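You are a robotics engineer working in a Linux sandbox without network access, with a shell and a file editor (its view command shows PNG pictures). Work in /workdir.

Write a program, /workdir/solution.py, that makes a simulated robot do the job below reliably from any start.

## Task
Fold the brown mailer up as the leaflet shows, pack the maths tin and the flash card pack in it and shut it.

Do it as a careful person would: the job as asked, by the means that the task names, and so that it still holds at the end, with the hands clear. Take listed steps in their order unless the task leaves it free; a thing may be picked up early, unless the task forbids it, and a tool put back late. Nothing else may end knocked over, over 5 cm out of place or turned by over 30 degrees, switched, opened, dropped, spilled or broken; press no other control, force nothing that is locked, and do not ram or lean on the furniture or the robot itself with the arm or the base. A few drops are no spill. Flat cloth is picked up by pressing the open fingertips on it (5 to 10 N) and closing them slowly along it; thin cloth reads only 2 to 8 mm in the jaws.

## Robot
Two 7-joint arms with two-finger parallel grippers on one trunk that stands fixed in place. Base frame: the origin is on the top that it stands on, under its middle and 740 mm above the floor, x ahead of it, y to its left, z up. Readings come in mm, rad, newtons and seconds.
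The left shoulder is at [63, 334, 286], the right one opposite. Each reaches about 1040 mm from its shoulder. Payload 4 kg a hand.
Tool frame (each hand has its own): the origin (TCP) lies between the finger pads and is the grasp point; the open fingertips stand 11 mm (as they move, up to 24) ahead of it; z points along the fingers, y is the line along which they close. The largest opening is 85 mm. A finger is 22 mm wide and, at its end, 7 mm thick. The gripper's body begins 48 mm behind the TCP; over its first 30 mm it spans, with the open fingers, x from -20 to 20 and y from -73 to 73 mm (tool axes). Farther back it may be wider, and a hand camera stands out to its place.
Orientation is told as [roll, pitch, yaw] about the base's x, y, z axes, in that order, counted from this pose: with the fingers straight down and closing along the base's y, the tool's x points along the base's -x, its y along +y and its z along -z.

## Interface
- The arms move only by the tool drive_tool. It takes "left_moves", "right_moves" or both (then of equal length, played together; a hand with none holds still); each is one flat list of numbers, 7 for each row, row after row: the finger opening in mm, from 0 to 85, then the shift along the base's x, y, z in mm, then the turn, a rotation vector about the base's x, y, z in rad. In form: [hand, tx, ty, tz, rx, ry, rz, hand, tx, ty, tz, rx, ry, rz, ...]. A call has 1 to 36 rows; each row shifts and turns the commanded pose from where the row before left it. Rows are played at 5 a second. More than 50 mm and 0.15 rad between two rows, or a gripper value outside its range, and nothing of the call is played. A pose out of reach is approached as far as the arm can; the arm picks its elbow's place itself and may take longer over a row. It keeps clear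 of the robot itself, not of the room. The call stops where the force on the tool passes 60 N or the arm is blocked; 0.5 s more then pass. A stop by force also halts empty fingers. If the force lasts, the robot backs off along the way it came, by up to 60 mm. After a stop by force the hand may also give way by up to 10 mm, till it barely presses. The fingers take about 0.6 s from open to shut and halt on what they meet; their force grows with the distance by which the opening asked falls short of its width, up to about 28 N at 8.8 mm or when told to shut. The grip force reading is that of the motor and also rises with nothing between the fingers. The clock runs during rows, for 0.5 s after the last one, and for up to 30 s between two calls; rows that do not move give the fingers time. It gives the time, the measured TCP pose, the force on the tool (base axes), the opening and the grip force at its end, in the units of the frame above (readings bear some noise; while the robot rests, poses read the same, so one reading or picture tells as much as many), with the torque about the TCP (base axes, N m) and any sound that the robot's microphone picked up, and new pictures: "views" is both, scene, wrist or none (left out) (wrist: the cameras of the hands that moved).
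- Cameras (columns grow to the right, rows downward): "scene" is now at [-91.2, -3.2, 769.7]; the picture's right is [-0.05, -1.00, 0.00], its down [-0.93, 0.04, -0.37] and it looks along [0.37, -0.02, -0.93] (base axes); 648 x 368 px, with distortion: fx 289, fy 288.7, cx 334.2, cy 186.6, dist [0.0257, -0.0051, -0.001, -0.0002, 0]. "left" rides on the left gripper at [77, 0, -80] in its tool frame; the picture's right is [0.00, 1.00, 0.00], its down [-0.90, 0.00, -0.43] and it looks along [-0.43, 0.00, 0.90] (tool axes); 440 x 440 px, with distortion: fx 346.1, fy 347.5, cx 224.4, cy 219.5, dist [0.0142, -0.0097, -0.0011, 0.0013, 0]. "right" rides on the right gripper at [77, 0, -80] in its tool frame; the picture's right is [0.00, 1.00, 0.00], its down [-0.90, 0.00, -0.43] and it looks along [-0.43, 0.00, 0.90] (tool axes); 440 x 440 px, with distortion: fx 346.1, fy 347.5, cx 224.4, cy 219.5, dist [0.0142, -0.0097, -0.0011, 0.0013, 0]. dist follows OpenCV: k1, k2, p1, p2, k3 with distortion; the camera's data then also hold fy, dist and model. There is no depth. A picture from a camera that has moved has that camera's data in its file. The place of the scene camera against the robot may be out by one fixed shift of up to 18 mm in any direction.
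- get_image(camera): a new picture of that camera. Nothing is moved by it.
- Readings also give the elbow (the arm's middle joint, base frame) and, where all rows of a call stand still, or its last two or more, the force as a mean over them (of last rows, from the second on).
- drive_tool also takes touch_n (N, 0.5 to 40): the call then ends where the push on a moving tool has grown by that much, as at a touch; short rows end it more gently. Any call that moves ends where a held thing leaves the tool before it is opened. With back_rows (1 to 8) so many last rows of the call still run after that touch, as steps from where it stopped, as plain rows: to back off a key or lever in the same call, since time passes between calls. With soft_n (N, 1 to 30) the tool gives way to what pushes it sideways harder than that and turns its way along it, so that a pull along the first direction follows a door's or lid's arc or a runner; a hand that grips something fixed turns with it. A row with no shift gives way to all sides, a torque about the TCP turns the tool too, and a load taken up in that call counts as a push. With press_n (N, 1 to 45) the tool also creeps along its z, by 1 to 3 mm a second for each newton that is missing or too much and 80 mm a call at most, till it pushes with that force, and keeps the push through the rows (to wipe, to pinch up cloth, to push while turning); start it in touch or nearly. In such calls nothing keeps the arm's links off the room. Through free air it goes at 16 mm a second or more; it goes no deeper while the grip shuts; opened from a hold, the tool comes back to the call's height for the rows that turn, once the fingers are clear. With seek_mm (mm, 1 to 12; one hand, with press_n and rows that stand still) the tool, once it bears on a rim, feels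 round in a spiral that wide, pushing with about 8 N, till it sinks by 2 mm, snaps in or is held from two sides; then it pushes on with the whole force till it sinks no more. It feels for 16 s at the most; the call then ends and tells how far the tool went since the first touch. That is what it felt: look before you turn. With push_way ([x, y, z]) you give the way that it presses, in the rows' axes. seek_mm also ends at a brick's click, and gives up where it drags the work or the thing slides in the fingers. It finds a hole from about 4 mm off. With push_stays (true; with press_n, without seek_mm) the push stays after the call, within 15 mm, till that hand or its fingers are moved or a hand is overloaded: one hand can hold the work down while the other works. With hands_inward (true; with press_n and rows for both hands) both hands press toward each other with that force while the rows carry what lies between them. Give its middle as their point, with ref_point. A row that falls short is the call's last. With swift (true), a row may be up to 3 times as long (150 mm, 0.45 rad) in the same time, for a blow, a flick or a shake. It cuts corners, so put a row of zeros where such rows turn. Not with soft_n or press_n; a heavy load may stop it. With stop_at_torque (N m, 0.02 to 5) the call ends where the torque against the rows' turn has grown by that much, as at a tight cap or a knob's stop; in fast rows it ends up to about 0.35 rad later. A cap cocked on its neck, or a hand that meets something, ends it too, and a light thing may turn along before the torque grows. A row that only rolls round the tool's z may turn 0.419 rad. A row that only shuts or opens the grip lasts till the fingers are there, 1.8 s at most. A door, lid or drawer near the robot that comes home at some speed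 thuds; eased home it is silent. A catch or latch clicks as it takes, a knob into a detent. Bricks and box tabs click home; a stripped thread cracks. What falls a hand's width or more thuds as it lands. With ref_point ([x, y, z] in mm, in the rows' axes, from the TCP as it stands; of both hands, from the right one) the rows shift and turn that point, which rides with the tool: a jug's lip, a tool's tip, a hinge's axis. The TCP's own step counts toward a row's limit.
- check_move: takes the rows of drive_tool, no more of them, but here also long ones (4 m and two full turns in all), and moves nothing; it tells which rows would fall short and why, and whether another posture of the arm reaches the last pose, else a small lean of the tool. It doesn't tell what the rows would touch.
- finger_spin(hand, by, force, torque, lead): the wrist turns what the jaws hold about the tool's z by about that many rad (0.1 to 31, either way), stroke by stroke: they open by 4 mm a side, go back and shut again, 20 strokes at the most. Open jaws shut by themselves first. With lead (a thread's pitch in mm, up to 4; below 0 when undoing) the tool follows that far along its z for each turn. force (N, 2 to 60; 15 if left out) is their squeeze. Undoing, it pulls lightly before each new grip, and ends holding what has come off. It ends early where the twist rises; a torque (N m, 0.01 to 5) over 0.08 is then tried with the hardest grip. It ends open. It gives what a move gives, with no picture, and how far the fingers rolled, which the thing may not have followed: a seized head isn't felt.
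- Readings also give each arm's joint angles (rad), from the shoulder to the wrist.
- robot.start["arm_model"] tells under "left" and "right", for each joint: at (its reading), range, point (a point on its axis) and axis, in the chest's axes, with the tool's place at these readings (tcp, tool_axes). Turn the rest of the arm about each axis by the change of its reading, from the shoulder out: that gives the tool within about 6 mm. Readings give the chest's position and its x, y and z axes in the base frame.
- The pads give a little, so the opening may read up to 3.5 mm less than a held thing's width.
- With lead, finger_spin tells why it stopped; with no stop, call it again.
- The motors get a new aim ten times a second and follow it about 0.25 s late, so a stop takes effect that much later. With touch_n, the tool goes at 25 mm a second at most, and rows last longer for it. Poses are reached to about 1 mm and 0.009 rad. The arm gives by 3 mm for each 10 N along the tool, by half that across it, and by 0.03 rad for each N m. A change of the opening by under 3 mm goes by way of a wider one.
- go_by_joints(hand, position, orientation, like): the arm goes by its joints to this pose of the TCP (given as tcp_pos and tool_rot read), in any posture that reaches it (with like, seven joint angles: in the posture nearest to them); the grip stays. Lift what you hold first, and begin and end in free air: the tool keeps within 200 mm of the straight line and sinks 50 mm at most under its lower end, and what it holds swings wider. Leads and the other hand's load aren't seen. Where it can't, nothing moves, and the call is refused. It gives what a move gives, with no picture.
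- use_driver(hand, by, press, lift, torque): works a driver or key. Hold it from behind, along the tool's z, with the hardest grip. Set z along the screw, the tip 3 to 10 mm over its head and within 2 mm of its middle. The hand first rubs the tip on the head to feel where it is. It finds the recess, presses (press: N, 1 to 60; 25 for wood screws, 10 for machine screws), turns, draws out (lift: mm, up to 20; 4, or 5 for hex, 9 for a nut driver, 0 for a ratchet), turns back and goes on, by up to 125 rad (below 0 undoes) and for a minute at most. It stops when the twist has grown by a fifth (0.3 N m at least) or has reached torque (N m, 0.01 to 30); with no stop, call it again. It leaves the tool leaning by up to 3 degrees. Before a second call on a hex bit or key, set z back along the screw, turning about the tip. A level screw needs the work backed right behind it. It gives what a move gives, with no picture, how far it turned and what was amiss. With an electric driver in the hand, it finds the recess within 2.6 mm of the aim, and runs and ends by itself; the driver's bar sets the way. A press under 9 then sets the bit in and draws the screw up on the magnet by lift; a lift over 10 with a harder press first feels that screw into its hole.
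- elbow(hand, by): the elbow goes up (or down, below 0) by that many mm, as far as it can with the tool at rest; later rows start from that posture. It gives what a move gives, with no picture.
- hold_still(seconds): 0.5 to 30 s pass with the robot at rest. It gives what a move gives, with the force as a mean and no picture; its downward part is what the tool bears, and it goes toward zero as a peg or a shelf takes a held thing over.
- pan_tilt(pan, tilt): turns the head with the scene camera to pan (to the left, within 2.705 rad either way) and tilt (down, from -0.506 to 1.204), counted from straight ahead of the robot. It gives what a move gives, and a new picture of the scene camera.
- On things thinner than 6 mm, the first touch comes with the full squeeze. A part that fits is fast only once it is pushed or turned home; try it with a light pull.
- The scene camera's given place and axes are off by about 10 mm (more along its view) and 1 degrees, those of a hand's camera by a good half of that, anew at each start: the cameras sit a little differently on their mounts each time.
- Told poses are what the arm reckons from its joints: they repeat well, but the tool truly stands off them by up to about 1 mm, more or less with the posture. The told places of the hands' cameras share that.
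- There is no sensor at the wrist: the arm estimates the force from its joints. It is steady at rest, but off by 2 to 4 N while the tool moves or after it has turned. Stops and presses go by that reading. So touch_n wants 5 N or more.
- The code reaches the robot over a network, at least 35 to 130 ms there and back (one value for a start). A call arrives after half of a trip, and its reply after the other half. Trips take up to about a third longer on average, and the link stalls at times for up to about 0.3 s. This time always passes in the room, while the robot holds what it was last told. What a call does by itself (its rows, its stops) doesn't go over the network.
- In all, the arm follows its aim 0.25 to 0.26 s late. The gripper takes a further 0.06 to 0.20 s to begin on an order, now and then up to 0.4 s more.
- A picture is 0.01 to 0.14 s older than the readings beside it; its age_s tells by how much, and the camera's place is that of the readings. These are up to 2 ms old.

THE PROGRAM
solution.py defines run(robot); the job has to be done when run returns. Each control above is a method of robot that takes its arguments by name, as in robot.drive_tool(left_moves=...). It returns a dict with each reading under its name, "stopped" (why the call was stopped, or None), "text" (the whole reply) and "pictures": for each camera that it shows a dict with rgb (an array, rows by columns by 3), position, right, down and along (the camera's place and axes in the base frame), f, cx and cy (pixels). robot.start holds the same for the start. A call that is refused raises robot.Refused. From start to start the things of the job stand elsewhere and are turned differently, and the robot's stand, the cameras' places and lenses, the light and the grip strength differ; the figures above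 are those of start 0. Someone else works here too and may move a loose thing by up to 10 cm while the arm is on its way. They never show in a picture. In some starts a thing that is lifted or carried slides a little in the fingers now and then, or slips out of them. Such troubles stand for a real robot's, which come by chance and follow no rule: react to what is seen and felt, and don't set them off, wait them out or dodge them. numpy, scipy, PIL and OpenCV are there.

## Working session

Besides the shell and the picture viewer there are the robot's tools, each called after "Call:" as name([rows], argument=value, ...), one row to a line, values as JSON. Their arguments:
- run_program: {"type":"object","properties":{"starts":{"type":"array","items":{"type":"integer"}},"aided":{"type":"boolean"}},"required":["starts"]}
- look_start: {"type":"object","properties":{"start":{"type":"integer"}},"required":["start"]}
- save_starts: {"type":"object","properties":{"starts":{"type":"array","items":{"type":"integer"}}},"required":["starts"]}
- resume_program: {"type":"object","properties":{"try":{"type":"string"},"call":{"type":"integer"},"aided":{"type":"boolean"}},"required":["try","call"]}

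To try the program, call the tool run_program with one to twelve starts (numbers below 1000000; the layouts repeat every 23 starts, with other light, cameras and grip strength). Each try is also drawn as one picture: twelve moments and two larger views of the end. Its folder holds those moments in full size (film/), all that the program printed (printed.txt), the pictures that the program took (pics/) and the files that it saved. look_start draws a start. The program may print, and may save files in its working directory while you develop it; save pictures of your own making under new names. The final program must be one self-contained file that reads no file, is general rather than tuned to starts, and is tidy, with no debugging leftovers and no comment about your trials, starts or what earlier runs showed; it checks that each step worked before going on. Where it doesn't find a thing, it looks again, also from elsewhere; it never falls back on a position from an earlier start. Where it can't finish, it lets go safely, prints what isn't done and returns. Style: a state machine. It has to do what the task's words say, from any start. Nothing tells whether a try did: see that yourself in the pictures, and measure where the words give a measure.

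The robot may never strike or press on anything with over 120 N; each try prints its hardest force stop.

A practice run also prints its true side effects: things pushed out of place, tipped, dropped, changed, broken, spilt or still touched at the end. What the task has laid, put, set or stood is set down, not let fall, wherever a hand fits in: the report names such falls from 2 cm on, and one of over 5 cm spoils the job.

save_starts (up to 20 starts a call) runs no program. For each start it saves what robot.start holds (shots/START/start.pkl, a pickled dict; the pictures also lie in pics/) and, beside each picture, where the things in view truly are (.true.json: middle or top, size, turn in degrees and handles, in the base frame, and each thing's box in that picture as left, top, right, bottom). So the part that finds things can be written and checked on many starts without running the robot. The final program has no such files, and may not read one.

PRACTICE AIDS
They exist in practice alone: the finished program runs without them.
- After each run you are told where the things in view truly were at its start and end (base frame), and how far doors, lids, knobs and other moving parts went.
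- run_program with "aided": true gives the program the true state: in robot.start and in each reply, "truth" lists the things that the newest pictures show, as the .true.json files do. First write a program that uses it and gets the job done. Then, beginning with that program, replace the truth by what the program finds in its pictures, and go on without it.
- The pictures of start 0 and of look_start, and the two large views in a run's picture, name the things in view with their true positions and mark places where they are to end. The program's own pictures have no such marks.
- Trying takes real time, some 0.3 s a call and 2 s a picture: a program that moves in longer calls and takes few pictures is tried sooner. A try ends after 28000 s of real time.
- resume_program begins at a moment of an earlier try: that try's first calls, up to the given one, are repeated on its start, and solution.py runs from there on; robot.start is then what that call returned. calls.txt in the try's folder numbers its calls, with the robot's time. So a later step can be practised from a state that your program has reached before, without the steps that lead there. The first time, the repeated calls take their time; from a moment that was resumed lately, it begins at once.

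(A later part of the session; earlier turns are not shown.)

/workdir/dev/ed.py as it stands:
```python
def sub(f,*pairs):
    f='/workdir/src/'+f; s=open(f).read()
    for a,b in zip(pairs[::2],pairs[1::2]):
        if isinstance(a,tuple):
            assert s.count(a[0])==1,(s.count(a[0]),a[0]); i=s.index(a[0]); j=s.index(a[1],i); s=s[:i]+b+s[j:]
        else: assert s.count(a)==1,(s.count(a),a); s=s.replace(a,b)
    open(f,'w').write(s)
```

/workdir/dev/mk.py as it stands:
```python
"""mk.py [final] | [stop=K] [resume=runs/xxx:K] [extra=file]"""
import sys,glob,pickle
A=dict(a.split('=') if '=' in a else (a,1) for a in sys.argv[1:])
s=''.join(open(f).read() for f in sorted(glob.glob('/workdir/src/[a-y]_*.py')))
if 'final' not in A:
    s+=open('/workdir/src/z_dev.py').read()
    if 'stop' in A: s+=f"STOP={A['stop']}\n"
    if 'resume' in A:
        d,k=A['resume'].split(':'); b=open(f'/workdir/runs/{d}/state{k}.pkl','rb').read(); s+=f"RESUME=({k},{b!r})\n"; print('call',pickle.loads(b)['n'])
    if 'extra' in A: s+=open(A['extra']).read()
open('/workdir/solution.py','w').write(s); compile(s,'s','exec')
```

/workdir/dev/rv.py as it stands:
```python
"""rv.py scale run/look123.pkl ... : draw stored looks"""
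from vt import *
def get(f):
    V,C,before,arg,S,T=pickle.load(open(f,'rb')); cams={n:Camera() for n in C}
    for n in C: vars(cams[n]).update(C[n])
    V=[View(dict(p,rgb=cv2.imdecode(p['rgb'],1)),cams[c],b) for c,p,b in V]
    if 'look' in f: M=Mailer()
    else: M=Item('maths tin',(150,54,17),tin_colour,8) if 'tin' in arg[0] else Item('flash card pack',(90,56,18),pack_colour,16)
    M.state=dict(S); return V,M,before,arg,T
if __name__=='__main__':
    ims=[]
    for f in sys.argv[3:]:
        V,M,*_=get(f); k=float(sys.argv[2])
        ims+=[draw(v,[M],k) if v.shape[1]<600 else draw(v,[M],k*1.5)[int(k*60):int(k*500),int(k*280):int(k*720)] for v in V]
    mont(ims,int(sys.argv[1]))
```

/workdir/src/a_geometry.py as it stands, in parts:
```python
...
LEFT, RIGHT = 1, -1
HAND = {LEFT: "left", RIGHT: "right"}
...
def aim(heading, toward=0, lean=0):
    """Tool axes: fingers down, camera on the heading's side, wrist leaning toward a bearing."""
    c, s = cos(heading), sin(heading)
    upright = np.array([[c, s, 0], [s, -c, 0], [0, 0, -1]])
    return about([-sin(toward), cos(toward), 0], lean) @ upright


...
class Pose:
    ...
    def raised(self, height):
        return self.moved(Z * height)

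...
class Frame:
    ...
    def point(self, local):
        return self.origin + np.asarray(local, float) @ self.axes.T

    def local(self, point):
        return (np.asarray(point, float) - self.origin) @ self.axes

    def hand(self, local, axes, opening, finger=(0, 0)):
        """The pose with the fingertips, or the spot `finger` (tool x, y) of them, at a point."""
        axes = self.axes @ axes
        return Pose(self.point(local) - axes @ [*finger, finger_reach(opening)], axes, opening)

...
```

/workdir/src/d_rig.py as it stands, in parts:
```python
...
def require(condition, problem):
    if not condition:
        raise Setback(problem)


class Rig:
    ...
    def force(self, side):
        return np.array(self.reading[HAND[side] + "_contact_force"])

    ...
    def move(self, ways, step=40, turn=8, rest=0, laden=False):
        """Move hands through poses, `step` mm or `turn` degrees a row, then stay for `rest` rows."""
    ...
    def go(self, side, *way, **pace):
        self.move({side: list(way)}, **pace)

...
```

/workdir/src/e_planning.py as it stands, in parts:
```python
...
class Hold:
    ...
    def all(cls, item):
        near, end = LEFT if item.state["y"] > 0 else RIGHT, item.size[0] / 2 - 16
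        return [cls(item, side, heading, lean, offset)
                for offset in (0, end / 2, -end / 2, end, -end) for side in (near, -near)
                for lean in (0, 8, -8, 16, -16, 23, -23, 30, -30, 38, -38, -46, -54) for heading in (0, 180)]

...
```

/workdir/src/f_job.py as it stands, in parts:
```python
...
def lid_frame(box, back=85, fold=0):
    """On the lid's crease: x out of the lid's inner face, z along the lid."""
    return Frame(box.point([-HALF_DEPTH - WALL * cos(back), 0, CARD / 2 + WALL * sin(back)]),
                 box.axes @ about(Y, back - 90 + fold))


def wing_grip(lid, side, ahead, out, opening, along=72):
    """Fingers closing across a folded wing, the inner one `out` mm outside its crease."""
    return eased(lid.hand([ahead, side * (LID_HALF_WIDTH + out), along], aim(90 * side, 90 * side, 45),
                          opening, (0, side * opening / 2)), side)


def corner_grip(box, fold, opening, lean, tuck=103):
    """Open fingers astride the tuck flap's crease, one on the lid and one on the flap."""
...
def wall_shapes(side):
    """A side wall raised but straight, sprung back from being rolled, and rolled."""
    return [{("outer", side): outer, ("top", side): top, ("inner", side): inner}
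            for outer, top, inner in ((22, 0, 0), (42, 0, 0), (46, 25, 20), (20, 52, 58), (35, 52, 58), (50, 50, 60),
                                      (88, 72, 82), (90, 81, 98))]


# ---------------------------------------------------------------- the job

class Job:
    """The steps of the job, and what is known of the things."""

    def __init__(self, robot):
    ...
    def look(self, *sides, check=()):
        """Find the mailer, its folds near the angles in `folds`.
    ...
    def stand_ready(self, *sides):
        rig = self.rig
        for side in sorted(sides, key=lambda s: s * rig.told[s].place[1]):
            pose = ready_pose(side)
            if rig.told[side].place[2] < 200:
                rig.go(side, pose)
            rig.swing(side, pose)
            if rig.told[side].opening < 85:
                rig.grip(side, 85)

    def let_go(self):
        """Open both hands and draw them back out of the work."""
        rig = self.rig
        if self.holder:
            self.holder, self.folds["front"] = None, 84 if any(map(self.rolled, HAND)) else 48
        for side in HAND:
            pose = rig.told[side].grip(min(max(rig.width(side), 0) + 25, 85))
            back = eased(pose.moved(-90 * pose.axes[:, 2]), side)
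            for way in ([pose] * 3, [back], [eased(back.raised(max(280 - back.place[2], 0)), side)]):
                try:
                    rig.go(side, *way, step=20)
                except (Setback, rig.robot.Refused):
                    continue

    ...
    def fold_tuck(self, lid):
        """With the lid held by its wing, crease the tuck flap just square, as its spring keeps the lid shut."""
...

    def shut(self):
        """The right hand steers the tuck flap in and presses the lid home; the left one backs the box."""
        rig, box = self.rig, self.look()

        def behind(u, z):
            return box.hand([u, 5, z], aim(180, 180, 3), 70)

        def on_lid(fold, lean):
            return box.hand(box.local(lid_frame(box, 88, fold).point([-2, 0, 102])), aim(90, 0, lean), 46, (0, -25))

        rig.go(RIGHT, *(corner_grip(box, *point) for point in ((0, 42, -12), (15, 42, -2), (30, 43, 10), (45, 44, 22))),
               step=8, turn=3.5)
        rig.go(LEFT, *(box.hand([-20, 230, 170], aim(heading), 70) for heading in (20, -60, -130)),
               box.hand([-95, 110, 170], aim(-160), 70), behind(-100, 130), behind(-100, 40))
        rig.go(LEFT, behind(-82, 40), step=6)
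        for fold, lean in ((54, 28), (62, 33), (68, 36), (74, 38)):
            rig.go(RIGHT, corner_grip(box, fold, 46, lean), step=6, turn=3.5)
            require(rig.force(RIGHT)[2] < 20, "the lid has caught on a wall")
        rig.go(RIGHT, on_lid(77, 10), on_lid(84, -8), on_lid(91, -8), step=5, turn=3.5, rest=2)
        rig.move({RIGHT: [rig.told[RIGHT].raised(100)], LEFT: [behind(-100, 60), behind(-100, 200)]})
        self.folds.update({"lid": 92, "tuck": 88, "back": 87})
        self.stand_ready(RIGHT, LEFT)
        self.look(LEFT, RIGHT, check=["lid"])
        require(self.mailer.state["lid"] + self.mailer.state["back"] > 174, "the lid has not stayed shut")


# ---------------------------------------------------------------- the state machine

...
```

```bash
cd /workdir; for f in runs/04[5-9]*/log.txt runs/05*/log.txt; do if grep -q '== 1[45] shut' $f && grep -q 'dr shut' $f; then echo $f $(grep -c '== 1[45] shut' $f) $(grep LOOK $f | tail -1 | cut -c1-230); fi; done; awk '/^== 15/{p=1} p' runs/048_start5/log.txt | sed -E 's/ q [-0-9,]+//' | cut -c1-200 | head -20;  awk '/^== 14/{p=1} p' runs/058_start15/log.txt | sed -E 's/ q [-0-9,]+//' | cut -c1-200 | head -20; cat dev/rl.py; cat dev/vt.py
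```

```text
runs/045_start10/log.txt 1 277 LOOK 3 0.95 241,-5,-37 err -1,-1,0 front=84/84 back=88/87 lid=90/92 tuck=88/87 feL=80/90 beL=84/90 oL=89/90 tL=83/80 iL=98/99 wL=101/103 feR=89/90 beR=89 oR=94/90 tR=82/80 iR=98/99 wR=101/101
runs/045_start11/log.txt 3 339 LOOK 1 0.87 230,5,-36 err 1,-1,0 front=86/84 back=91 lid=21/25 tuck=79/67 feL=90/90 beL=90 oL=90/90 tL=82/80 iL=98/99 wL=101/103 feR=87/90 beR=87 oR=89 tR=85/80 iR=101/99 wR=101/101
runs/045_start13/log.txt 3 299 LOOK 1 0.85 309,-29,-36 err 1,-1,0 front=89/91 back=100 lid=15/19 tuck=77/54 feL=90 beL=90 oL=91/90 tL=82/80 iL=98/99 wL=101/103 feR=88/90 beR=87 oR=83/90 tR=82/80 iR=98/99 wR=101/101
runs/045_start17/log.txt 3 344 LOOK 1 0.81 227,6,-36 err 0,0,0 front=86/84 back=107 lid=0/22 tuck=95/51 feL=90/90 beL=90 oL=88/90 tL=82/80 iL=98/99 wL=101/103 feR=88/90 beR=89 oR=84 tR=84/80 iR=101/99 wR=101/101
runs/045_start21/log.txt 3 352 LOOK 3 0.87 255,-18,-37 err 0,2,0 front=85/84 back=92/91 lid=90/90 tuck=88/89 feL=90/83 beL=85/88 oL=45/42 tL=82/46 iL=104/63 wL=101 feR=86/90 beR=86 oR=90/90 tR=81/80 iR=98/99 wR=101/101
runs/045_start9/log.txt 1 308 LOOK 3 0.94 235,-6,-37 err 2,0,0 front=85/84 back=87/87 lid=90/92 tuck=88/86 feL=80/90 beL=82/90 oL=91/90 tL=82/80 iL=98/99 wL=101/103 feR=86/90 beR=86 oR=92/90 tR=82/80 iR=98/99 wR=101/101
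runs/046_start21/log.txt 1 280 LOOK 3 0.98 229,3,-35 err -1,0,0 front=85/84 back=89/88 lid=90/90 tuck=88/88 feL=86/90 beL=83 oL=90/90 tL=83/85 iL=98/94 wL=101/103 feR=89/90 beR=89 oR=92/90 tR=84/82 iR=100/97 wR=101/101
runs/048_start1/log.txt 1 309 LOOK 3 0.97 223,7,-36 err 0,2,1 front=84/84 back=89/88 lid=90/90 tuck=88/88 feL=85/90 beL=83 oL=89/90 tL=83/81 iL=98/98 wL=101/103 feR=88/90 beR=90 oR=91/90 tR=79/80 iR=99/99 wR=101/102
runs/048_start12/log.txt 1 267 LOOK 3 0.97 231,4,-36 err 0,1,0 front=84/84 back=91/90 lid=91/88 tuck=88/90 feL=85/90 beL=87 oL=90/90 tL=82/81 iL=98/98 wL=101/103 feR=87/90 beR=87 oR=93/90 tR=82/83 iR=98/96 wR=101/102
runs/048_start3/log.txt 1 334 LOOK 3 0.97 242,-5,-37 err 1,0,0 front=84/84 back=88/87 lid=90/91 tuck=88/87 feL=84/90 beL=82/90 oL=90/90 tL=82/80 iL=98/99 wL=101/103 feR=87/90 beR=87 oR=93/90 tR=82/80 iR=98/99 wR=101/101
runs/048_start4/log.txt 1 315 LOOK 3 0.98 222,6,-37 err 0,1,0 front=84/84 back=91/90 lid=91/89 tuck=88/90 feL=78/90 beL=85 oL=90/90 tL=82/81 iL=98/99 wL=101/103 feR=87/90 beR=87 oR=93/90 tR=82/82 iR=98/97 wR=101/102
runs/048_start5/log.txt 1 308 LOOK 3 0.87 252,-9,-37 err 2,1,0 front=84/84 back=93/91 lid=91/81 tuck=87/95 feL=90/84 beL=88/88 oL=47/43 tL=86/45 iL=101/64 wL=101/103 feR=83/90 beR=88 oR=90/90 tR=81/78 iR=98/102 wR=101/102
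runs/048_start6/log.txt 1 277 LOOK 3 0.96 234,0,-37 err 0,-2,0 front=85/84 back=88/88 lid=90/90 tuck=88/88 feL=79/90 beL=83 oL=90/90 tL=83/81 iL=98/98 wL=101/103 feR=87/90 beR=88 oR=91/90 tR=82/81 iR=98/98 wR=101/101
runs/048_start7/log.txt 1 276 LOOK 3 0.97 236,-2,-35 err 0,2,0 front=85/84 back=92/91 lid=90/87 tuck=88/92 feL=79/90 beL=87/90 oL=91/90 tL=83/80 iL=98/99 wL=101/103 feR=85/90 beR=86 oR=93/90 tR=80/80 iR=99/100 wR=101/101
runs/058_start15/log.txt 1 321 LOOK 3 0.97 246,-6,-36 err 0,1,0 front=84/84 back=89/87 lid=90/91 tuck=88/87 feL=86/90 beL=83/90 oL=90/90 tL=81/82 iL=98/97 wL=101/103 feR=85/90 beR=86 oR=92/90 tR=81/86 iR=98/93 wR=101/101
runs/058_start18/log.txt 1 330 LOOK 3 0.97 225,0,-36 err 1,1,0 front=85/84 back=87/87 lid=88/92 tuck=88/87 feL=81/90 beL=83/90 oL=91/90 tL=81/83 iL=98/96 wL=101/103 feR=87/90 beR=87 oR=88/90 tR=79/88 iR=99/91 wR=101/101
runs/058_start19/log.txt 1 328 LOOK 3 0.95 242,-6,-36 err -1,-2,0 front=84/84 back=88/87 lid=87/92 tuck=88/87 feL=85/90 beL=83/90 oL=90/90 tL=82/82 iL=98/97 wL=101/103 feR=88/90 beR=88 oR=92/90 tR=81/86 iR=98/93 wR=101/101
== 15 shut the lid from call 290 t 600.9
291 LOOK 1 0.97 240,-2,-36 err 3,1,0 front=85 back=85/84 tuck=98/100 feL=90/84 beL=90/81 oL=90/46 tL=82/46 iL=98/64 wL=101/106 feR=87 beR=87/90 oR=90 tR=82/78 iR=98/102 wR=101/101
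292 . 605.7 dr shut:1330 r p 265,-21,155 F 0,2,-5 w 44.1 
293 MOVED shut:1332 maths 235,-14,12,-127,0 > 230,-12,12,-128,0
293 MOVED shut:1332 flash 232,-14,29,-128,0 > 229,-12,29,-128,0
293 . 614.2 dr shut:1332 l p 182,88,160 F 2,0,2 w 70.8 
294 . 615.6 dr shut:1332 l p 160,62,57 F 2,0,1 w 70.8 
295 . 616.8 dr shut:1334 l p 175,52,57 F -3,3,2 w 70.8 
296 . 618.7 dr shut:1336 r p 274,-27,138 F 0,0,-3 w 44.7 
297 . 619.9 dr shut:1336 r p 280,-31,122 F 2,-1,-3 w 44.7 
298 . 621.1 dr shut:1336 r p 283,-33,111 F 2,0,-3 w 44.7 
299 . 622.1 dr shut:1336 r p 284,-35,100 F 4,0,-2 w 44.7 
300 MOVED shut:1338 maths 230,-12,12,-128,0 > 232,-14,12,-128,0
300 MOVED shut:1338 flash 229,-12,29,-128,0 > 230,-14,29,-128,0
300 . 623.2 dr shut:1338 r p 283,-34,101 F 0,1,-7 w 47.2 
300 !! shut:1338 stopped in row 3 (right hand): the held thing left the tool; t
301 MOVED shut:1338 maths 232,-14,12,-128,0 > 247,-21,11,-130,0
301 MOVED shut:1338 flash 230,-14,29,-128,0 > 244,-21,29,-129,0
301 . 627.4 dr shut:1338 r p 285,-32,96 F -4,2,2 w 48.1 
302 . 629.6 dr shut:1339 l p 159,63,216 F 1,0,-1 w 70.8 r p 285,-34,192 F -2,-1,-3 w 45.6 q 40,19,-25,109,19,56,-21 
== 14 shut the lid from call 304 t 604.2
305 LOOK 1 0.99 243,-1,-36 err 2,0,0 front=85 back=85/84 tuck=98/98 feL=90/90 beL=90/90 oL=90/90 tL=81/83 iL=98/97 wL=101/104 feR=88 beR=87/90 oR=84 tR=81/87 iR=98/93 wR=101/101
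306 MOVED shut:1370 maths 245,-5,12,54,0 > 242,-5,12,54,0
306 MOVED shut:1370 flash 247,-5,29,54,0 > 242,-5,29,54,0
306 . 608.9 dr shut:1370 r p 269,-20,155 F 2,-1,4 w 44.4 
307 . 616.7 dr shut:1372 l p 186,89,160 F 0,-1,1 w 70.0 
308 . 618.9 dr shut:1372 l p 164,62,56 F 2,-2,-1 w 70.0 
309 MOVED shut:1374 maths 242,-5,12,54,0 > 244,-7,12,54,0
309 MOVED shut:1374 flash 242,-5,29,54,0 > 245,-6,29,54,0
309 . 620.0 dr shut:1374 l p 178,53,57 F -3,2,0 w 70.0 
310 . 621.4 dr shut:1376 r p 278,-26,138 F 2,0,4 w 45.8 
311 . 622.6 dr shut:1376 r p 284,-30,122 F 2,0,4 w 45.8 
312 . 623.8 dr shut:1376 r p 287,-32,111 F 3,1,4 w 46.5 
313 . 624.7 dr shut:1376 r p 289,-34,100 F 5,-2,6 w 46.9 
314 MOVED shut:1378 maths 244,-7,12,54,0 > 250,-10,12,54,0
314 MOVED shut:1378 flash 245,-6,29,54,0 > 250,-10,29,54,0
314 . 629.1 dr shut:1378 r p 289,-34,94 F 4,-1,4 w 45.5 
315 . 631.1 dr shut:1379 l p 164,62,217 F 0,1,-1 w 70.0 r p 289,-34,192 F 2,0,0 w 45.8 q 39,19,-26,109,19,56,-21 
316 . 634.8 dr stand_ready:863 r p 391,-222,211 F 2,1,0 w 85.0 
317 . 643.8 go stand_ready:864 l p 390,220,210 F -2,-2,4 w 70.0 
"""replay stored looks that have checks; print those that miss the truth or change the folds"""
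from rv import *
import vt
from multiprocessing import Pool
exec(open('/workdir/src/z_dev.py').read().split('class Spy')[0].split('def log')[1].split('\n',2)[2])
def one(f):
    try: V,M,(state,folds),arg,T=get(f)
    except Exception: return
    if not arg: return
    j=Job.__new__(Job); j.mailer=M; M.state={k:state.get(k,0) for k in Mailer().state}; j.folds=dict(folds); j.views=lambda *a:V
    arg=[wall_shapes(next(iter(a[0]))[1]) if isinstance(a,list) else a for a in arg]; t=time.process_time()
    try: j.look(check=arg); ok=''
    except Setback: ok='SETBACK'
    names=list(dict.fromkeys(n for a in arg for n in (a[0] if isinstance(a,list) else [a]))); tr={n:T.get('brown mailer '+TN[n],{}).get('now') for n in names}; m=T.get('brown mailer')
    e=np.array([M.state['x'],M.state['y']])-m['centre'][:2] if m else np.zeros(2)
    if ok or j.folds!=folds or abs(e).max()>5 or any(t_ is not None and abs(t_-M.state[n])>10 for n,t_ in tr.items()):
        return f"{f[14:]} {ok} {time.process_time()-t:.1f}s err {ii(e)} "+' '.join(f'{short(n)} {folds[n]:.0f}>{M.state[n]:.0f}/{tr[n]}' for n in names)
if __name__=='__main__':
    F=sorted(f for a in sys.argv[1:] for f in glob.glob(f'/workdir/runs/{a}*/look*.pkl'))
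    for r in Pool(4).map(one,F):
        if r: print(r)
import sys,json,pickle,glob,time
exec(''.join(open(f).read() for f in sorted(glob.glob('/workdir/src/[a-y]_*.py'))))
np.set_printoptions(precision=1,suppress=True,linewidth=200)
def load(f):
    p=json.load(open(f+'.json')); p['rgb']=cv2.imread(f+'.png')[:,:,::-1].copy(); return p
def rot_of(rpy): return Rotation.from_euler('xyz',rpy).as_matrix()@np.diag([-1.,1,-1])
def body(r):
    b=[TRUNK]
    for s,h in HAND.items():
        P=Pose(r[h+'_tcp_pos'],rot_of(r[h+'_tool_rot']),r[h+'_width']); b+=[hand_balls(P),rod(shoulder(s),r[h+'_elbow'],52),rod(r[h+'_elbow'],P.wrist,46)]
    return np.vstack(b)
def draw(v,things,k=2,span=3):
    im=np.clip(v.rgb[:,:,::-1]*1.5,0,255); im[v.hidden>0]*=[1,.7,.7]; im=cv2.resize(im.astype('uint8'),None,fx=k,fy=k,interpolation=cv2.INTER_CUBIC)
    for t in things:
        for s in t.slabs():
            for face in (s[1:] if len(t.slabs())>1 else s):
                p=v.project(face)
                if np.isfinite(p).all(): cv2.polylines(im,[(((p+.5)*k-.5)*16).astype('int32')],True,(0,255,255),1,cv2.LINE_AA,4)
        for e in v.match_edges(t,span)[2]: cv2.circle(im,tuple(((e+.5)*k).astype(int).tolist()),1,(0,0,255),-1)
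    return im
def mont(ims,cols,f='/workdir/pics/a.png'):
    h=max(i.shape[0] for i in ims); w=max(i.shape[1] for i in ims); out=np.zeros((h*-(-len(ims)//cols),w*cols,3),'uint8')
    for k,i in enumerate(ims): out[k//cols*h:k//cols*h+i.shape[0],k%cols*w:k%cols*w+i.shape[1]]=i
    cv2.imwrite(f,out)
def truth(s):
    T={}
    for f in glob.glob(f'/workdir/shots/{s}/pics/*.true.json'):
        for t in json.load(open(f))['things']: T[t['name']]=t
    return T
```

```bash
cd /workdir/dev; cat > /tmp/e.py <<'E'
import sys; sys.path.insert(0,'/workdir/dev')
from ed import sub
sub('f_job.py',
'''                                      (88, 72, 82), (90, 81, 98))]

''','''                                      (88, 72, 82), (90, 81, 98))]


# The lid untouched, sprung back from being lowered, and tucked in.
LID_SHAPES = [{"lid": lid, "tuck": tuck}
              for lid, tuck in ((0, 0), (0, 52), (12, 52), (24, 52), (36, 52), (48, 52), (72, 100), (82, 94), (92, 88))]

''',
'''            self.holder, self.folds["front"] = None, 84 if any(map(self.rolled, HAND)) else 48
''','''            self.holder, self.folds["front"] = None, 84 if any(map(self.rolled, HAND)) else 48
        if self.folds["lid"] < 65:
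            self.folds["tuck"] = min(self.folds["tuck"], 52)
''',
'''        rig = self.rig
        self.stand_ready(LEFT, RIGHT)
        lid = lid_frame(self.look(LEFT, RIGHT))
''','''        rig, self.doubts = self.rig, [LID_SHAPES, ("wing", side)]
        if self.folds["tuck"] > 25 and self.folds["wing", side] > 90:
            return
        self.stand_ready(LEFT, RIGHT)
        lid = lid_frame(self.look(LEFT, RIGHT))
''',
('''    def shut(self):''','''# ---------------------------------------------------------------- the state machine'''),
'''    def lift_lid(self):
        """Stand a lid that has sprung back upright by its left wing, and take the tuck flap anew."""
        rig, box = self.rig, self.look(LEFT, RIGHT)
        lid, upright = lid_frame(box, self.mailer.state["back"], self.mailer.state["lid"]), lid_frame(box)
        rig.go(LEFT, *(wing_grip(lid, LEFT, 66, *point) for point in ((90, 85, 110), (30, 85), (-24, 85))), step=20)
        rig.go(LEFT, *(wing_grip(frame, LEFT, 44, -24, 45) for frame in (lid, lid, lid, upright)), step=8, turn=3)
        self.folds["lid"] = 0
        upright = lid_frame(self.look(RIGHT))
        self.fold_tuck(upright)
        rig.go(LEFT, *(wing_grip(upright, LEFT, 62, *point) for point in ((-24, 75), (-24, 75), (80, 75, 110))), step=15)

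    def shut(self):
        """The right hand steers the tuck flap in and presses the lid home; the left one backs the box."""
        rig, ajar, self.doubts = self.rig, self.folds["lid"] > 65, [LID_SHAPES]
        if not ajar and self.folds["tuck"] < 90:
            self.lift_lid()
        box = self.look()

        def behind(u, z):
            return box.hand([u, 5, z], aim(180, 180, 3), 70)

        def on_lid(fold, lean):
            return box.hand(box.local(lid_frame(box, 88, fold).point([-2, 0, 102])), aim(90, 0, lean), 46, (0, -25))

        if ajar:
            rig.go(RIGHT, on_lid(66, 10).raised(70), on_lid(66, 10))
        else:
            lowering = (0, 42, -12), (15, 42, -2), (30, 43, 10), (45, 44, 22)
            rig.go(RIGHT, *(corner_grip(box, *point) for point in lowering), step=8, turn=3.5)
            self.folds["lid"] = 24
        rig.go(LEFT, *(box.hand([-20, 230, 170], aim(heading), 70) for heading in (20, -60, -130)),
               box.hand([-95, 110, 170], aim(-160), 70), behind(-100, 130), behind(-100, 40))
        rig.go(LEFT, behind(-82, 40), step=6)
        for fold, lean in () if ajar else ((54, 28), (62, 33), (68, 36), (74, 38)):
            rig.go(RIGHT, corner_grip(box, fold, 46, lean), step=6, turn=3.5)
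            require(rig.force(RIGHT)[2] < 20, "the lid has caught on a wall")
        self.folds.update({**LID_SHAPES[-1], "back": 87})
        rig.go(RIGHT, on_lid(77, 10), on_lid(84, -8), on_lid(91, -8), step=5, turn=3.5, rest=2)
        rig.move({RIGHT: [rig.told[RIGHT].raised(100)], LEFT: [behind(-100, 60), behind(-100, 200)]})
        self.stand_ready(RIGHT, LEFT)
        self.look(LEFT, RIGHT, check=[LID_SHAPES, *map(wall_shapes, HAND)])
        require(self.mailer.state["lid"] + self.mailer.state["back"] > 171, "the lid has not stayed shut")
        require(all(map(self.rolled, HAND)), "a side wall has come undone")


''')
E
python3 /tmp/e.py; python3 dry.py 0 | cut -c1-250; python3 mk.py
```

```text
0 517s f(71,168,109)l16>240,320,180 m(247,-449,-152)r16>260,-200,-150 m(260,-200,-150)r8>box f(240,320,180)l16>box [shut:1439 hands 4]
```

Call:
run_program(starts=[17,20,22,0,5,8], aided=true)

```text
start 17: the program ran to its end; ended at 282 s after 149 calls; force stops 4, the hardest at 60 N; side effects: none; picture: runs/059_start17/film.png
truly, at the start (base frame, mm): brown mailer middle [199.0, 106.0, 2.0], turned 112.0 degrees; maths tin middle [172.0, -207.0, 9.0], turned -49.0 degrees; brown mailer inside top [195.0, 105.0, 3.0], turned 112.0 degrees; flash card pack middle [20.0, 466.0, 9.0], turned 25.0 degrees; brown mailer left front ear middle [338.0, 17.0, 2.0], turned to -0.0 degrees (shut 90.0, open 0.0); brown mailer front wall middle [290.0, 142.0, 2.0], turned to 0.0 degrees (shut 90.0, open 0.0); brown mailer left outer wall middle [250.0, -24.0, 2.0], turned to 0.0 degrees (shut 90.0, open 0.0); brown mailer left wall top middle [263.0, -56.0, 2.0], turned to 0.0 degrees (shut 90.0, open 0.0); brown mailer left inner wall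 middle [276.0, -88.0, 2.0], turned to 0.0 degrees (shut 90.0, open 0.0); brown mailer left back ear middle [159.0, -55.0, 2.0], turned to 0.0 degrees (shut 90.0, open 0.0); brown mailer right front ear middle [239.0, 267.0, 2.0], turned to -0.0 degrees (shut 90.0, open 0.0); brown mailer back wall middle [108.0, 70.0, 2.0], turned to -0.0 degrees (shut 90.0, open 0.0); brown mailer right outer wall middle [147.0, 237.0, 2.0], turned to 0.0 degrees (shut 90.0, open 0.0); brown mailer right wall top middle [134.0, 269.0, 2.0], turned to 0.0 degrees (shut 90.0, open 0.0); brown mailer left lid wing middle [61.0, -78.0, 2.0], turned to 0.0 degrees (shut 90.0, open 0.0); brown mailer right back ear middle [59.0, 196.0, 2.0], turned to 0.0 degrees (shut 90.0, open 0.0)
truly, at the end (base frame, mm): brown mailer middle [190.0, 104.0, 2.0], turned 114.0 degrees; maths tin middle [300.0, 402.0, 9.0], turned -90.0 degrees; brown mailer inside top [186.0, 102.0, 3.0], turned 114.0 degrees; flash card pack middle [20.0, 466.0, 9.0], turned 25.0 degrees; brown mailer front wall middle [277.0, 143.0, 13.0], turned to 20.7 degrees (shut 90.0, open 0.0); brown mailer right front ear middle [220.0, 266.0, 12.0], turned to -0.0 degrees (shut 90.0, open 0.0); brown mailer left front ear middle [332.0, 20.0, 12.0], turned to 0.0 degrees (shut 90.0, open 0.0); brown mailer left inner wall middle [276.0, -87.0, 2.0], turned to -0.0 degrees (shut 90.0, open 0.0); brown mailer right outer wall middle [132.0, 231.0, 2.0], turned to 0.0 degrees (shut 90.0, open 0.0); brown mailer right wall top middle [117.0, 263.0, 2.0], turned to -0.0 degrees (shut 90.0, open 0.0); brown mailer left wall top middle [262.0, -56.0, 2.0], turned to -0.0 degrees (shut 90.0, open 0.0); brown mailer right inner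 wall middle [103.0, 294.0, 2.0], turned to -0.0 degrees (shut 90.0, open 0.0); brown mailer left outer wall middle [248.0, -24.0, 2.0], turned to 0.3 degrees (shut 90.0, open 0.0); brown mailer right back ear middle [46.0, 186.0, 2.0], turned to 0.0 degrees (shut 90.0, open 0.0); brown mailer back wall middle [100.0, 63.0, 2.0], turned to -0.0 degrees (shut 90.0, open 0.0); brown mailer left back ear middle [157.0, -59.0, 2.0], turned to 0.1 degrees (shut 90.0, open 0.0)
truly, parts that move: brown mailer left front ear turns from 90 (shut) to 0 (open) degrees: -0 at the start, -0 to -0 on the way, 0 at the end; brown mailer front wall turns from 90 (shut) to 0 (open) degrees: 0 at the start, 0 to 40.9 on the way, 20.7 at the end; brown mailer left outer wall turns from 90 (shut) to 0 (open) degrees: 0 at the start, 0 to 0.3 on the way, 0.3 at the end; brown mailer left wall top turns from 90 (shut) to 0 (open) degrees: 0 at the start, 0 to 0 on the way, -0 at the end; brown mailer left inner wall turns from 90 (shut) to 0 (open) degrees: 0 at the start, 0 to 0 on the way, -0 at the end; brown mailer left back ear turns from 90 (shut) to 0 (open) degrees: 0 at the start, 0 to 0.1 on the way, 0.1 at the end; brown mailer right front ear turns from 90 (shut) to 0 (open) degrees: -0 at the start, -0 to -0 on the way, -0 at the end; brown mailer back wall turns from 90 (shut) to 0 (open) degrees: -0 at the start, -0 to 1.1 on the way, -0 at the end
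Could not make room: the maths tin is not under the hand
Could not raise the back wall: stopped in row 3 (left hand): the force on the tool passed its limit at 60 N (the readings are from after the stop); the commanded pose is now the measured one
Could not raise the back wall: stopped in row 4 (left hand): the force on the tool passed its limit at 60 N (the readings are from after the stop); the commanded pose is now the measured one
Could not raise the back wall: stopped in row 5 (left hand): the force on the tool passed its limit at 60 N (the readings are from after the stop); the commanded pose is now the measured one
Could not raise the back wall: stopped in row 5 (left hand): the force on the tool passed its limit at 60 N (the readings are from after the stop); the commanded pose is now the measured one
Not done: raise the back wall, fold the right ears, raise the right wall, fold the left ears, raise the left wall, roll the right wall, roll the left wall, pack the maths tin, pack the flash cards, fold the right wing, fold the left wing and the tuck flap, shut the lid

start 20: the program ran to its end; ended at 664 s after 339 calls; force stops 0; side effects: none; picture: runs/059_start20/film.png
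truly, at the start (base frame, mm): brown mailer middle [219.0, -6.0, 2.0], turned 114.0 degrees; maths tin middle [195.0, -356.0, 9.0], turned -128.0 degrees; brown mailer inside top [215.0, -8.0, 3.0], turned 114.0 degrees; flash card pack middle [234.0, 364.0, 9.0], turned 91.0 degrees; brown mailer left inner wall middle [304.0, -198.0, 2.0], turned to 0.0 degrees (shut 90.0, open 0.0); brown mailer left front ear middle [362.0, -90.0, 2.0], turned to -0.0 degrees (shut 90.0, open 0.0); brown mailer left wall top middle [290.0, -166.0, 2.0], turned to 0.0 degrees (shut 90.0, open 0.0); brown mailer left outer wall middle [276.0, -134.0, 2.0], turned to 0.0 degrees (shut 90.0, open 0.0); brown mailer front wall middle [308.0, 33.0, 2.0], turned to 0.0 degrees (shut 90.0, open 0.0); brown mailer right front ear middle [252.0, 156.0, 2.0], turned to -0.0 degrees (shut 90.0, open 0.0); brown mailer left back ear middle [185.0, -169.0, 2.0], turned to 0.0 degrees (shut 90.0, open 0.0); brown mailer right outer wall middle [162.0, 121.0, 2.0], turned to 0.0 degrees (shut 90.0, open 0.0); brown mailer right wall top middle [148.0, 153.0, 2.0], turned to 0.0 degrees (shut 90.0, open 0.0); brown mailer right inner wall middle [134.0, 185.0, 2.0], turned to 0.0 degrees (shut 90.0, open 0.0)
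truly, at the end (base frame, mm): brown mailer middle [222.0, 4.0, 2.0], turned 53.0 degrees; brown mailer right wall top middle [286.0, 88.0, 65.0], turned to 85.8 degrees (shut 90.0, open 0.0); brown mailer right outer wall middle [288.0, 90.0, 33.0], turned to 89.6 degrees (shut 90.0, open 0.0); brown mailer right front ear middle [317.0, 64.0, 35.0], turned to 89.5 degrees (shut 90.0, open 0.0); brown mailer right inner wall middle [283.0, 84.0, 34.0], turned to 93.6 degrees (shut 90.0, open 0.0); brown mailer right lid wing middle [277.0, 77.0, 44.0], turned to 103.2 degrees (shut 90.0, open 0.0); brown mailer tuck flap middle [273.0, -34.0, 40.0], turned to 88.9 degrees (shut 90.0, open 0.0); brown mailer front wall middle [278.0, -38.0, 33.0], turned to 84.5 degrees (shut 90.0, open 0.0); brown mailer left front ear middle [190.0, -104.0, 35.0], turned to 89.5 degrees (shut 90.0, open 0.0); brown mailer left wall top middle [159.0, -80.0, 65.0], turned to 88.0 degrees (shut 90.0, open 0.0); brown mailer lid middle [220.0, 5.0, 66.0], turned to 89.5 degrees (shut 90.0, open 0.0); brown mailer left lid wing middle [166.0, -70.0, 43.0], turned to 101.5 degrees (shut 90.0, open 0.0); brown mailer left inner wall middle [161.0, -77.0, 34.0], turned to 91.3 degrees (shut 90.0, open 0.0); brown mailer left outer wall middle [157.0, -83.0, 33.0], turned to 89.5 degrees (shut 90.0, open 0.0); brown mailer back wall middle [169.0, 44.0, 33.0], turned to 88.8 degrees (shut 90.0, open 0.0)
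truly, parts that move: brown mailer left inner wall turns from 90 (shut) to 0 (open) degrees: 0 at the start, 0 to 107.9 on the way, 91.3 at the end; brown mailer left front ear turns from 90 (shut) to 0 (open) degrees: -0 at the start, -0 to 150.1 on the way, 89.5 at the end; brown mailer left wall top turns from 90 (shut) to 0 (open) degrees: 0 at the start, 0 to 97.7 on the way, 88 at the end; brown mailer left outer wall turns from 90 (shut) to 0 (open) degrees: 0 at the start, 0 to 90.4 on the way, 89.5 at the end; brown mailer front wall turns from 90 (shut) to 0 (open) degrees: 0 at the start, 0 to 90.9 on the way, 84.5 at the end; brown mailer right front ear turns from 90 (shut) to 0 (open) degrees: -0 at the start, -0 to 150.8 on the way, 89.5 at the end; brown mailer left back ear turns from 90 (shut) to 0 (open) degrees: 0 at the start, 0 to 147.3 on the way, 89.6 at the end; brown mailer right outer wall turns from 90 (shut) to 0 (open) degrees: 0 at the start, 0 to 90.4 on the way, 89.6 at the end
Could not roll the right wall: a pose is out of reach
The mailer is folded, packed and shut.

start 22: the program ran to its end; ended at 647 s after 337 calls; force stops 0; side effects: none; picture: runs/059_start22/film.png
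truly, at the start (base frame, mm): brown mailer middle [154.0, 121.0, 2.0], turned 87.0 degrees; maths tin middle [179.0, -219.0, 9.0], turned 36.0 degrees; brown mailer inside top [150.0, 122.0, 3.0], turned 87.0 degrees; flash card pack middle [201.0, 528.0, 9.0], turned -179.0 degrees; brown mailer front wall middle [252.0, 116.0, 2.0], turned to 0.0 degrees (shut 90.0, open 0.0); brown mailer left front ear middle [244.0, -18.0, 2.0], turned to -0.0 degrees (shut 90.0, open 0.0); leaflet middle [-134.0, 503.0, 133.0], turned 99.0 degrees; brown mailer right front ear middle [258.0, 251.0, 2.0], turned to -0.0 degrees (shut 90.0, open 0.0); brown mailer left outer wall middle [147.0, -18.0, 2.0], turned to 0.0 degrees (shut 90.0, open 0.0); brown mailer left wall top middle [145.0, -53.0, 2.0], turned to 0.0 degrees (shut 90.0, open 0.0); brown mailer left inner wall middle [143.0, -88.0, 2.0], turned to 0.0 degrees (shut 90.0, open 0.0); brown mailer right outer wall middle [162.0, 261.0, 2.0], turned to 0.0 degrees (shut 90.0, open 0.0)
truly, at the end (base frame, mm): brown mailer middle [232.0, 3.0, 2.0], turned 53.0 degrees; brown mailer right wall top middle [294.0, 88.0, 65.0], turned to 82.8 degrees (shut 90.0, open 0.0); brown mailer right outer wall middle [296.0, 91.0, 33.0], turned to 89.6 degrees (shut 90.0, open 0.0); brown mailer right inner wall middle [292.0, 85.0, 34.0], turned to 96.5 degrees (shut 90.0, open 0.0); brown mailer right lid wing middle [286.0, 77.0, 44.0], turned to 103.2 degrees (shut 90.0, open 0.0); brown mailer right front ear middle [326.0, 65.0, 34.0], turned to 89.5 degrees (shut 90.0, open 0.0); brown mailer tuck flap middle [282.0, -34.0, 40.0], turned to 89.1 degrees (shut 90.0, open 0.0); brown mailer front wall middle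 [287.0, -38.0, 33.0], turned to 84.8 degrees (shut 90.0, open 0.0); brown mailer left front ear middle [201.0, -104.0, 34.0], turned to 89.5 degrees (shut 90.0, open 0.0); brown mailer left wall top middle [169.0, -81.0, 64.0], turned to 91.7 degrees (shut 90.0, open 0.0); brown mailer lid middle [229.0, 5.0, 66.0], turned to 89.4 degrees (shut 90.0, open 0.0); brown mailer left lid wing middle [176.0, -70.0, 43.0], turned to 101.3 degrees (shut 90.0, open 0.0); brown mailer left inner wall middle [171.0, -78.0, 33.0], turned to 87.6 degrees (shut 90.0, open 0.0); brown mailer left outer wall middle [167.0, -84.0, 33.0], turned to 89.5 degrees (shut 90.0, open 0.0); brown mailer back wall middle [178.0, 43.0, 33.0], turned to 88.9 degrees (shut 90.0, open 0.0)
truly, parts that move: brown mailer front wall turns from 90 (shut) to 0 (open) degrees: 0 at the start, 0 to 89.9 on the way, 84.8 at the end; brown mailer left front ear turns from 90 (shut) to 0 (open) degrees: -0 at the start, -0 to 151.4 on the way, 89.5 at the end; brown mailer right front ear turns from 90 (shut) to 0 (open) degrees: -0 at the start, -0 to 152 on the way, 89.5 at the end; brown mailer left outer wall turns from 90 (shut) to 0 (open) degrees: 0 at the start, -0.1 to 90.4 on the way, 89.5 at the end; brown mailer left wall top turns from 90 (shut) to 0 (open) degrees: 0 at the start, -0.1 to 99.2 on the way, 91.7 at the end; brown mailer left inner wall turns from 90 (shut) to 0 (open) degrees: 0 at the start, 0 to 109.6 on the way, 87.6 at the end; brown mailer right outer wall turns from 90 (shut) to 0 (open) degrees: 0 at the start, 0 to 90.4 on the way, 89.6 at the end; brown mailer right wall top turns from 90 (shut) to 0 (open) degrees: 0 at the start, 0 to 95.2 on the way, 82.8 at the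 end
Could not raise the front wall: the mailer is not to be seen in the shape that it should have
The mailer is folded, packed and shut.

start 0: the program ran to its end; ended at 711 s after 371 calls; force stops 0; side effects: none; picture: runs/059_start0/film.png
truly, at the start (base frame, mm): brown mailer middle [183.0, -128.0, 2.0], turned 122.0 degrees; maths tin middle [247.0, -449.0, 9.0], turned -152.0 degrees; brown mailer inside top [179.0, -130.0, 3.0], turned 122.0 degrees; flash card pack middle [71.0, 168.0, 9.0], turned 109.0 degrees; brown mailer left front ear middle [336.0, -191.0, 2.0], turned to -0.0 degrees (shut 90.0, open 0.0); brown mailer front wall middle [266.0, -76.0, 2.0], turned to 0.0 degrees (shut 90.0, open 0.0); brown mailer left inner wall middle [293.0, -305.0, 2.0], turned to 0.0 degrees (shut 90.0, open 0.0)
truly, at the end (base frame, mm): brown mailer middle [229.0, 1.0, 2.0], turned 53.0 degrees; brown mailer right wall top middle [293.0, 84.0, 65.0], turned to 84.5 degrees (shut 90.0, open 0.0); brown mailer right outer wall middle [295.0, 87.0, 33.0], turned to 89.6 degrees (shut 90.0, open 0.0); brown mailer right inner wall middle [291.0, 81.0, 34.0], turned to 94.8 degrees (shut 90.0, open 0.0); brown mailer right lid wing middle [283.0, 75.0, 43.0], turned to 103.2 degrees (shut 90.0, open 0.0); brown mailer right front ear middle [325.0, 60.0, 35.0], turned to 89.5 degrees (shut 90.0, open 0.0); brown mailer front wall middle [284.0, -42.0, 33.0], turned to 84.5 degrees (shut 90.0, open 0.0); brown mailer tuck flap middle [279.0, -37.0, 39.0], turned to 87.2 degrees (shut 90.0, open 0.0); brown mailer left front ear middle [197.0, -107.0, 35.0], turned to 89.5 degrees (shut 90.0, open 0.0); brown mailer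 left wall top middle [165.0, -83.0, 65.0], turned to 88.2 degrees (shut 90.0, open 0.0); brown mailer lid middle [226.0, 3.0, 66.0], turned to 91.1 degrees (shut 90.0, open 0.0); brown mailer left lid wing middle [171.0, -71.0, 43.0], turned to 101.2 degrees (shut 90.0, open 0.0); brown mailer left inner wall middle [167.0, -80.0, 34.0], turned to 91.2 degrees (shut 90.0, open 0.0); brown mailer left outer wall middle [163.0, -86.0, 33.0], turned to 89.5 degrees (shut 90.0, open 0.0); brown mailer back wall middle [175.0, 42.0, 33.0], turned to 87.5 degrees (shut 90.0, open 0.0)
truly, parts that move: brown mailer left front ear turns from 90 (shut) to 0 (open) degrees: -0 at the start, -0 to 152.3 on the way, 89.5 at the end; brown mailer front wall turns from 90 (shut) to 0 (open) degrees: 0 at the start, 0 to 90.2 on the way, 84.5 at the end; brown mailer left inner wall turns from 90 (shut) to 0 (open) degrees: 0 at the start, 0 to 109.1 on the way, 91.2 at the end; brown mailer right front ear turns from 90 (shut) to 0 (open) degrees: -0 at the start, -0 to 152 on the way, 89.5 at the end; brown mailer right outer wall turns from 90 (shut) to 0 (open) degrees: 0 at the start, 0 to 90.4 on the way, 89.6 at the end; brown mailer right wall top turns from 90 (shut) to 0 (open) degrees: 0 at the start, 0 to 92.4 on the way, 84.5 at the end; brown mailer right inner wall turns from 90 (shut) to 0 (open) degrees: 0 at the start, 0 to 108.8 on the way, 94.8 at the end; brown mailer right back ear turns from 90 (shut) to 0 (open) degrees: 0 at the start, 0 to 144.6 on the way, 89.6 at the end
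Could not find the things: it found no way there; nothing moved
Could not raise the front wall: the front wall has stayed flat
The mailer is folded, packed and shut.

start 5: the program ran to its end; ended at 603 s after 305 calls; force stops 0; side effects: none; picture: runs/059_start5/film.png
truly, at the start (base frame, mm): brown mailer middle [256.0, 94.0, 2.0], turned 65.0 degrees; maths tin middle [249.0, -200.0, 9.0], turned -146.0 degrees; brown mailer inside top [253.0, 96.0, 3.0], turned 65.0 degrees; flash card pack middle [255.0, 473.0, 9.0], turned -67.0 degrees; brown mailer front wall middle [345.0, 52.0, 2.0], turned to 0.0 degrees (shut 90.0, open 0.0); brown mailer left front ear middle [286.0, -69.0, 2.0], turned to -0.0 degrees (shut 90.0, open 0.0); brown mailer right inner wall middle [346.0, 283.0, 2.0], turned to 0.0 degrees (shut 90.0, open 0.0); brown mailer left outer wall middle [196.0, -32.0, 2.0], turned to 0.0 degrees (shut 90.0, open 0.0); brown mailer left wall top middle [181.0, -64.0, 2.0], turned to 0.0 degrees (shut 90.0, open 0.0); brown mailer right wall top middle [331.0, 252.0, 2.0], turned to 0.0 degrees (shut 90.0, open 0.0); brown mailer right front ear middle [402.0, 175.0, 2.0], turned to -0.0 degrees (shut 90.0, open 0.0); brown mailer left inner wall middle [167.0, -95.0, 2.0], turned to 0.0 degrees (shut 90.0, open 0.0); brown mailer right outer wall middle [316.0, 221.0, 2.0], turned to 0.0 degrees (shut 90.0, open 0.0); brown mailer back wall middle [168.0, 136.0, 2.0], turned to -0.0 degrees (shut 90.0, open 0.0); brown mailer left back ear middle [111.0, 14.0, 2.0], turned to 0.0 degrees (shut 90.0, open 0.0); brown mailer right back ear middle [227.0, 258.0, 2.0], turned to 0.0 degrees (shut 90.0, open 0.0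)
truly, at the end (base frame, mm): brown mailer middle [235.0, 2.0, 2.0], turned 53.0 degrees; brown mailer right wall top middle [298.0, 86.0, 65.0], turned to 83.0 degrees (shut 90.0, open 0.0); brown mailer right outer wall middle [300.0, 88.0, 33.0], turned to 89.6 degrees (shut 90.0, open 0.0); brown mailer right inner wall middle [296.0, 83.0, 34.0], turned to 96.3 degrees (shut 90.0, open 0.0); brown mailer right lid wing middle [288.0, 77.0, 42.0], turned to 103.2 degrees (shut 90.0, open 0.0); brown mailer right front ear middle [330.0, 62.0, 34.0], turned to 89.5 degrees (shut 90.0, open 0.0); brown mailer front wall middle [290.0, -40.0, 33.0], turned to 84.9 degrees (shut 90.0, open 0.0); brown mailer tuck flap middle [284.0, -36.0, 36.0], turned to 86.1 degrees (shut 90.0, open 0.0); brown mailer left front ear middle [202.0, -105.0, 34.0], turned to 89.5 degrees (shut 90.0, open 0.0); brown mailer left wall top middle [171.0, -82.0, 64.0], turned to 92.4 degrees (shut 90.0, open 0.0); brown mailer lid middle [231.0, 5.0, 65.0], turned to 92.6 degrees (shut 90.0, open 0.0); brown mailer left lid wing middle [176.0, -70.0, 41.0], turned to 101.1 degrees (shut 90.0, open 0.0); brown mailer left inner wall middle [173.0, -79.0, 33.0], turned to 86.9 degrees (shut 90.0, open 0.0); brown mailer left outer wall middle [169.0, -84.0, 33.0], turned to 89.5 degrees (shut 90.0, open 0.0); brown mailer back wall middle [181.0, 43.0, 33.0], turned to 87.3 degrees (shut 90.0, open 0.0)
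truly, parts that move: brown mailer front wall turns from 90 (shut) to 0 (open) degrees: 0 at the start, 0 to 89.9 on the way, 84.9 at the end; brown mailer left front ear turns from 90 (shut) to 0 (open) degrees: -0 at the start, -0 to 148.1 on the way, 89.5 at the end; brown mailer right inner wall turns from 90 (shut) to 0 (open) degrees: 0 at the start, 0 to 109.6 on the way, 96.3 at the end; brown mailer left outer wall turns from 90 (shut) to 0 (open) degrees: 0 at the start, 0 to 90.4 on the way, 89.5 at the end; brown mailer left wall top turns from 90 (shut) to 0 (open) degrees: 0 at the start, 0 to 98.7 on the way, 92.4 at the end; brown mailer right wall top turns from 90 (shut) to 0 (open) degrees: 0 at the start, 0 to 96.5 on the way, 83 at the end; brown mailer right front ear turns from 90 (shut) to 0 (open) degrees: -0 at the start, -0 to 153.8 on the way, 89.5 at the end; brown mailer left inner wall turns from 90 (shut) to 0 (open) degrees: 0 at the start, 0 to 109.2 on the way, 86.9 at the end
The mailer is folded, packed and shut.

start 8: the program ran to its end; ended at 583 s after 307 calls; force stops 0; side effects: none; picture: runs/059_start8/film.png
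truly, at the start (base frame, mm): brown mailer middle [257.0, -74.0, 2.0], turned 87.0 degrees; maths tin middle [307.0, -410.0, 9.0], turned 103.0 degrees; brown mailer inside top [253.0, -74.0, 3.0], turned 87.0 degrees; flash card pack middle [168.0, 232.0, 9.0], turned 145.0 degrees; brown mailer right front ear middle [362.0, 55.0, 2.0], turned to -0.0 degrees (shut 90.0, open 0.0); brown mailer front wall middle [355.0, -80.0, 2.0], turned to 0.0 degrees (shut 90.0, open 0.0); brown mailer right outer wall middle [266.0, 66.0, 2.0], turned to 0.0 degrees (shut 90.0, open 0.0); brown mailer right wall top middle [268.0, 100.0, 2.0], turned to 0.0 degrees (shut 90.0, open 0.0); brown mailer right inner wall middle [270.0, 135.0, 2.0], turned to 0.0 degrees (shut 90.0, open 0.0); brown mailer left front ear middle [346.0, -214.0, 2.0], turned to -0.0 degrees (shut 90.0, open 0.0); brown mailer left wall top middle [247.0, -249.0, 2.0], turned to 0.0 degrees (shut 90.0, open 0.0); brown mailer left inner wall middle [245.0, -283.0, 2.0], turned to 0.0 degrees (shut 90.0, open 0.0); brown mailer left outer wall middle [249.0, -214.0, 2.0], turned to 0.0 degrees (shut 90.0, open 0.0); brown mailer right back ear middle [169.0, 66.0, 2.0], turned to 0.0 degrees (shut 90.0, open 0.0); brown mailer back wall middle [159.0, -68.0, 2.0], turned to -0.0 degrees (shut 90.0, open 0.0); brown mailer left back ear middle [153.0, -203.0, 2.0], turned to 0.0 degrees (shut 90.0, open 0.0)
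truly, at the end (base frame, mm): brown mailer middle [230.0, 5.0, 2.0], turned 54.0 degrees; brown mailer right wall top middle [293.0, 90.0, 65.0], turned to 85.5 degrees (shut 90.0, open 0.0); brown mailer right outer wall middle [295.0, 92.0, 33.0], turned to 89.5 degrees (shut 90.0, open 0.0); brown mailer right inner wall middle [290.0, 87.0, 34.0], turned to 93.8 degrees (shut 90.0, open 0.0); brown mailer right front ear middle [325.0, 66.0, 35.0], turned to 89.5 degrees (shut 90.0, open 0.0); brown mailer right lid wing middle [283.0, 80.0, 42.0], turned to 103.1 degrees (shut 90.0, open 0.0); brown mailer front wall middle [286.0, -36.0, 33.0], turned to 84.5 degrees (shut 90.0, open 0.0); brown mailer tuck flap middle [280.0, -32.0, 37.0], turned to 86.5 degrees (shut 90.0, open 0.0); brown mailer left front ear middle [200.0, -103.0, 35.0], turned to 89.5 degrees (shut 90.0, open 0.0); brown mailer left wall top middle [168.0, -80.0, 65.0], turned to 88.2 degrees (shut 90.0, open 0.0); brown mailer lid middle [227.0, 7.0, 65.0], turned to 92.1 degrees (shut 90.0, open 0.0); brown mailer left lid wing middle [174.0, -68.0, 42.0], turned to 101.4 degrees (shut 90.0, open 0.0); brown mailer left inner wall middle [170.0, -77.0, 34.0], turned to 91.2 degrees (shut 90.0, open 0.0); brown mailer left outer wall middle [166.0, -82.0, 33.0], turned to 89.5 degrees (shut 90.0, open 0.0); brown mailer back wall middle [176.0, 45.0, 33.0], turned to 87.6 degrees (shut 90.0, open 0.0)
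truly, parts that move: brown mailer right front ear turns from 90 (shut) to 0 (open) degrees: -0 at the start, -0 to 152.2 on the way, 89.5 at the end; brown mailer front wall turns from 90 (shut) to 0 (open) degrees: 0 at the start, 0 to 90 on the way, 84.5 at the end; brown mailer right outer wall turns from 90 (shut) to 0 (open) degrees: 0 at the start, 0 to 90.4 on the way, 89.5 at the end; brown mailer right wall top turns from 90 (shut) to 0 (open) degrees: 0 at the start, 0 to 92.8 on the way, 85.5 at the end; brown mailer right inner wall turns from 90 (shut) to 0 (open) degrees: 0 at the start, 0 to 107.5 on the way, 93.8 at the end; brown mailer left front ear turns from 90 (shut) to 0 (open) degrees: -0 at the start, -0 to 150.8 on the way, 89.5 at the end; brown mailer left wall top turns from 90 (shut) to 0 (open) degrees: 0 at the start, 0 to 98.3 on the way, 88.2 at the end; brown mailer left inner wall turns from 90 (shut) to 0 (open) degrees: 0 at the start, 0 to 109.4 on the way, 91.2 at the end
The mailer is folded, packed and shut.
```

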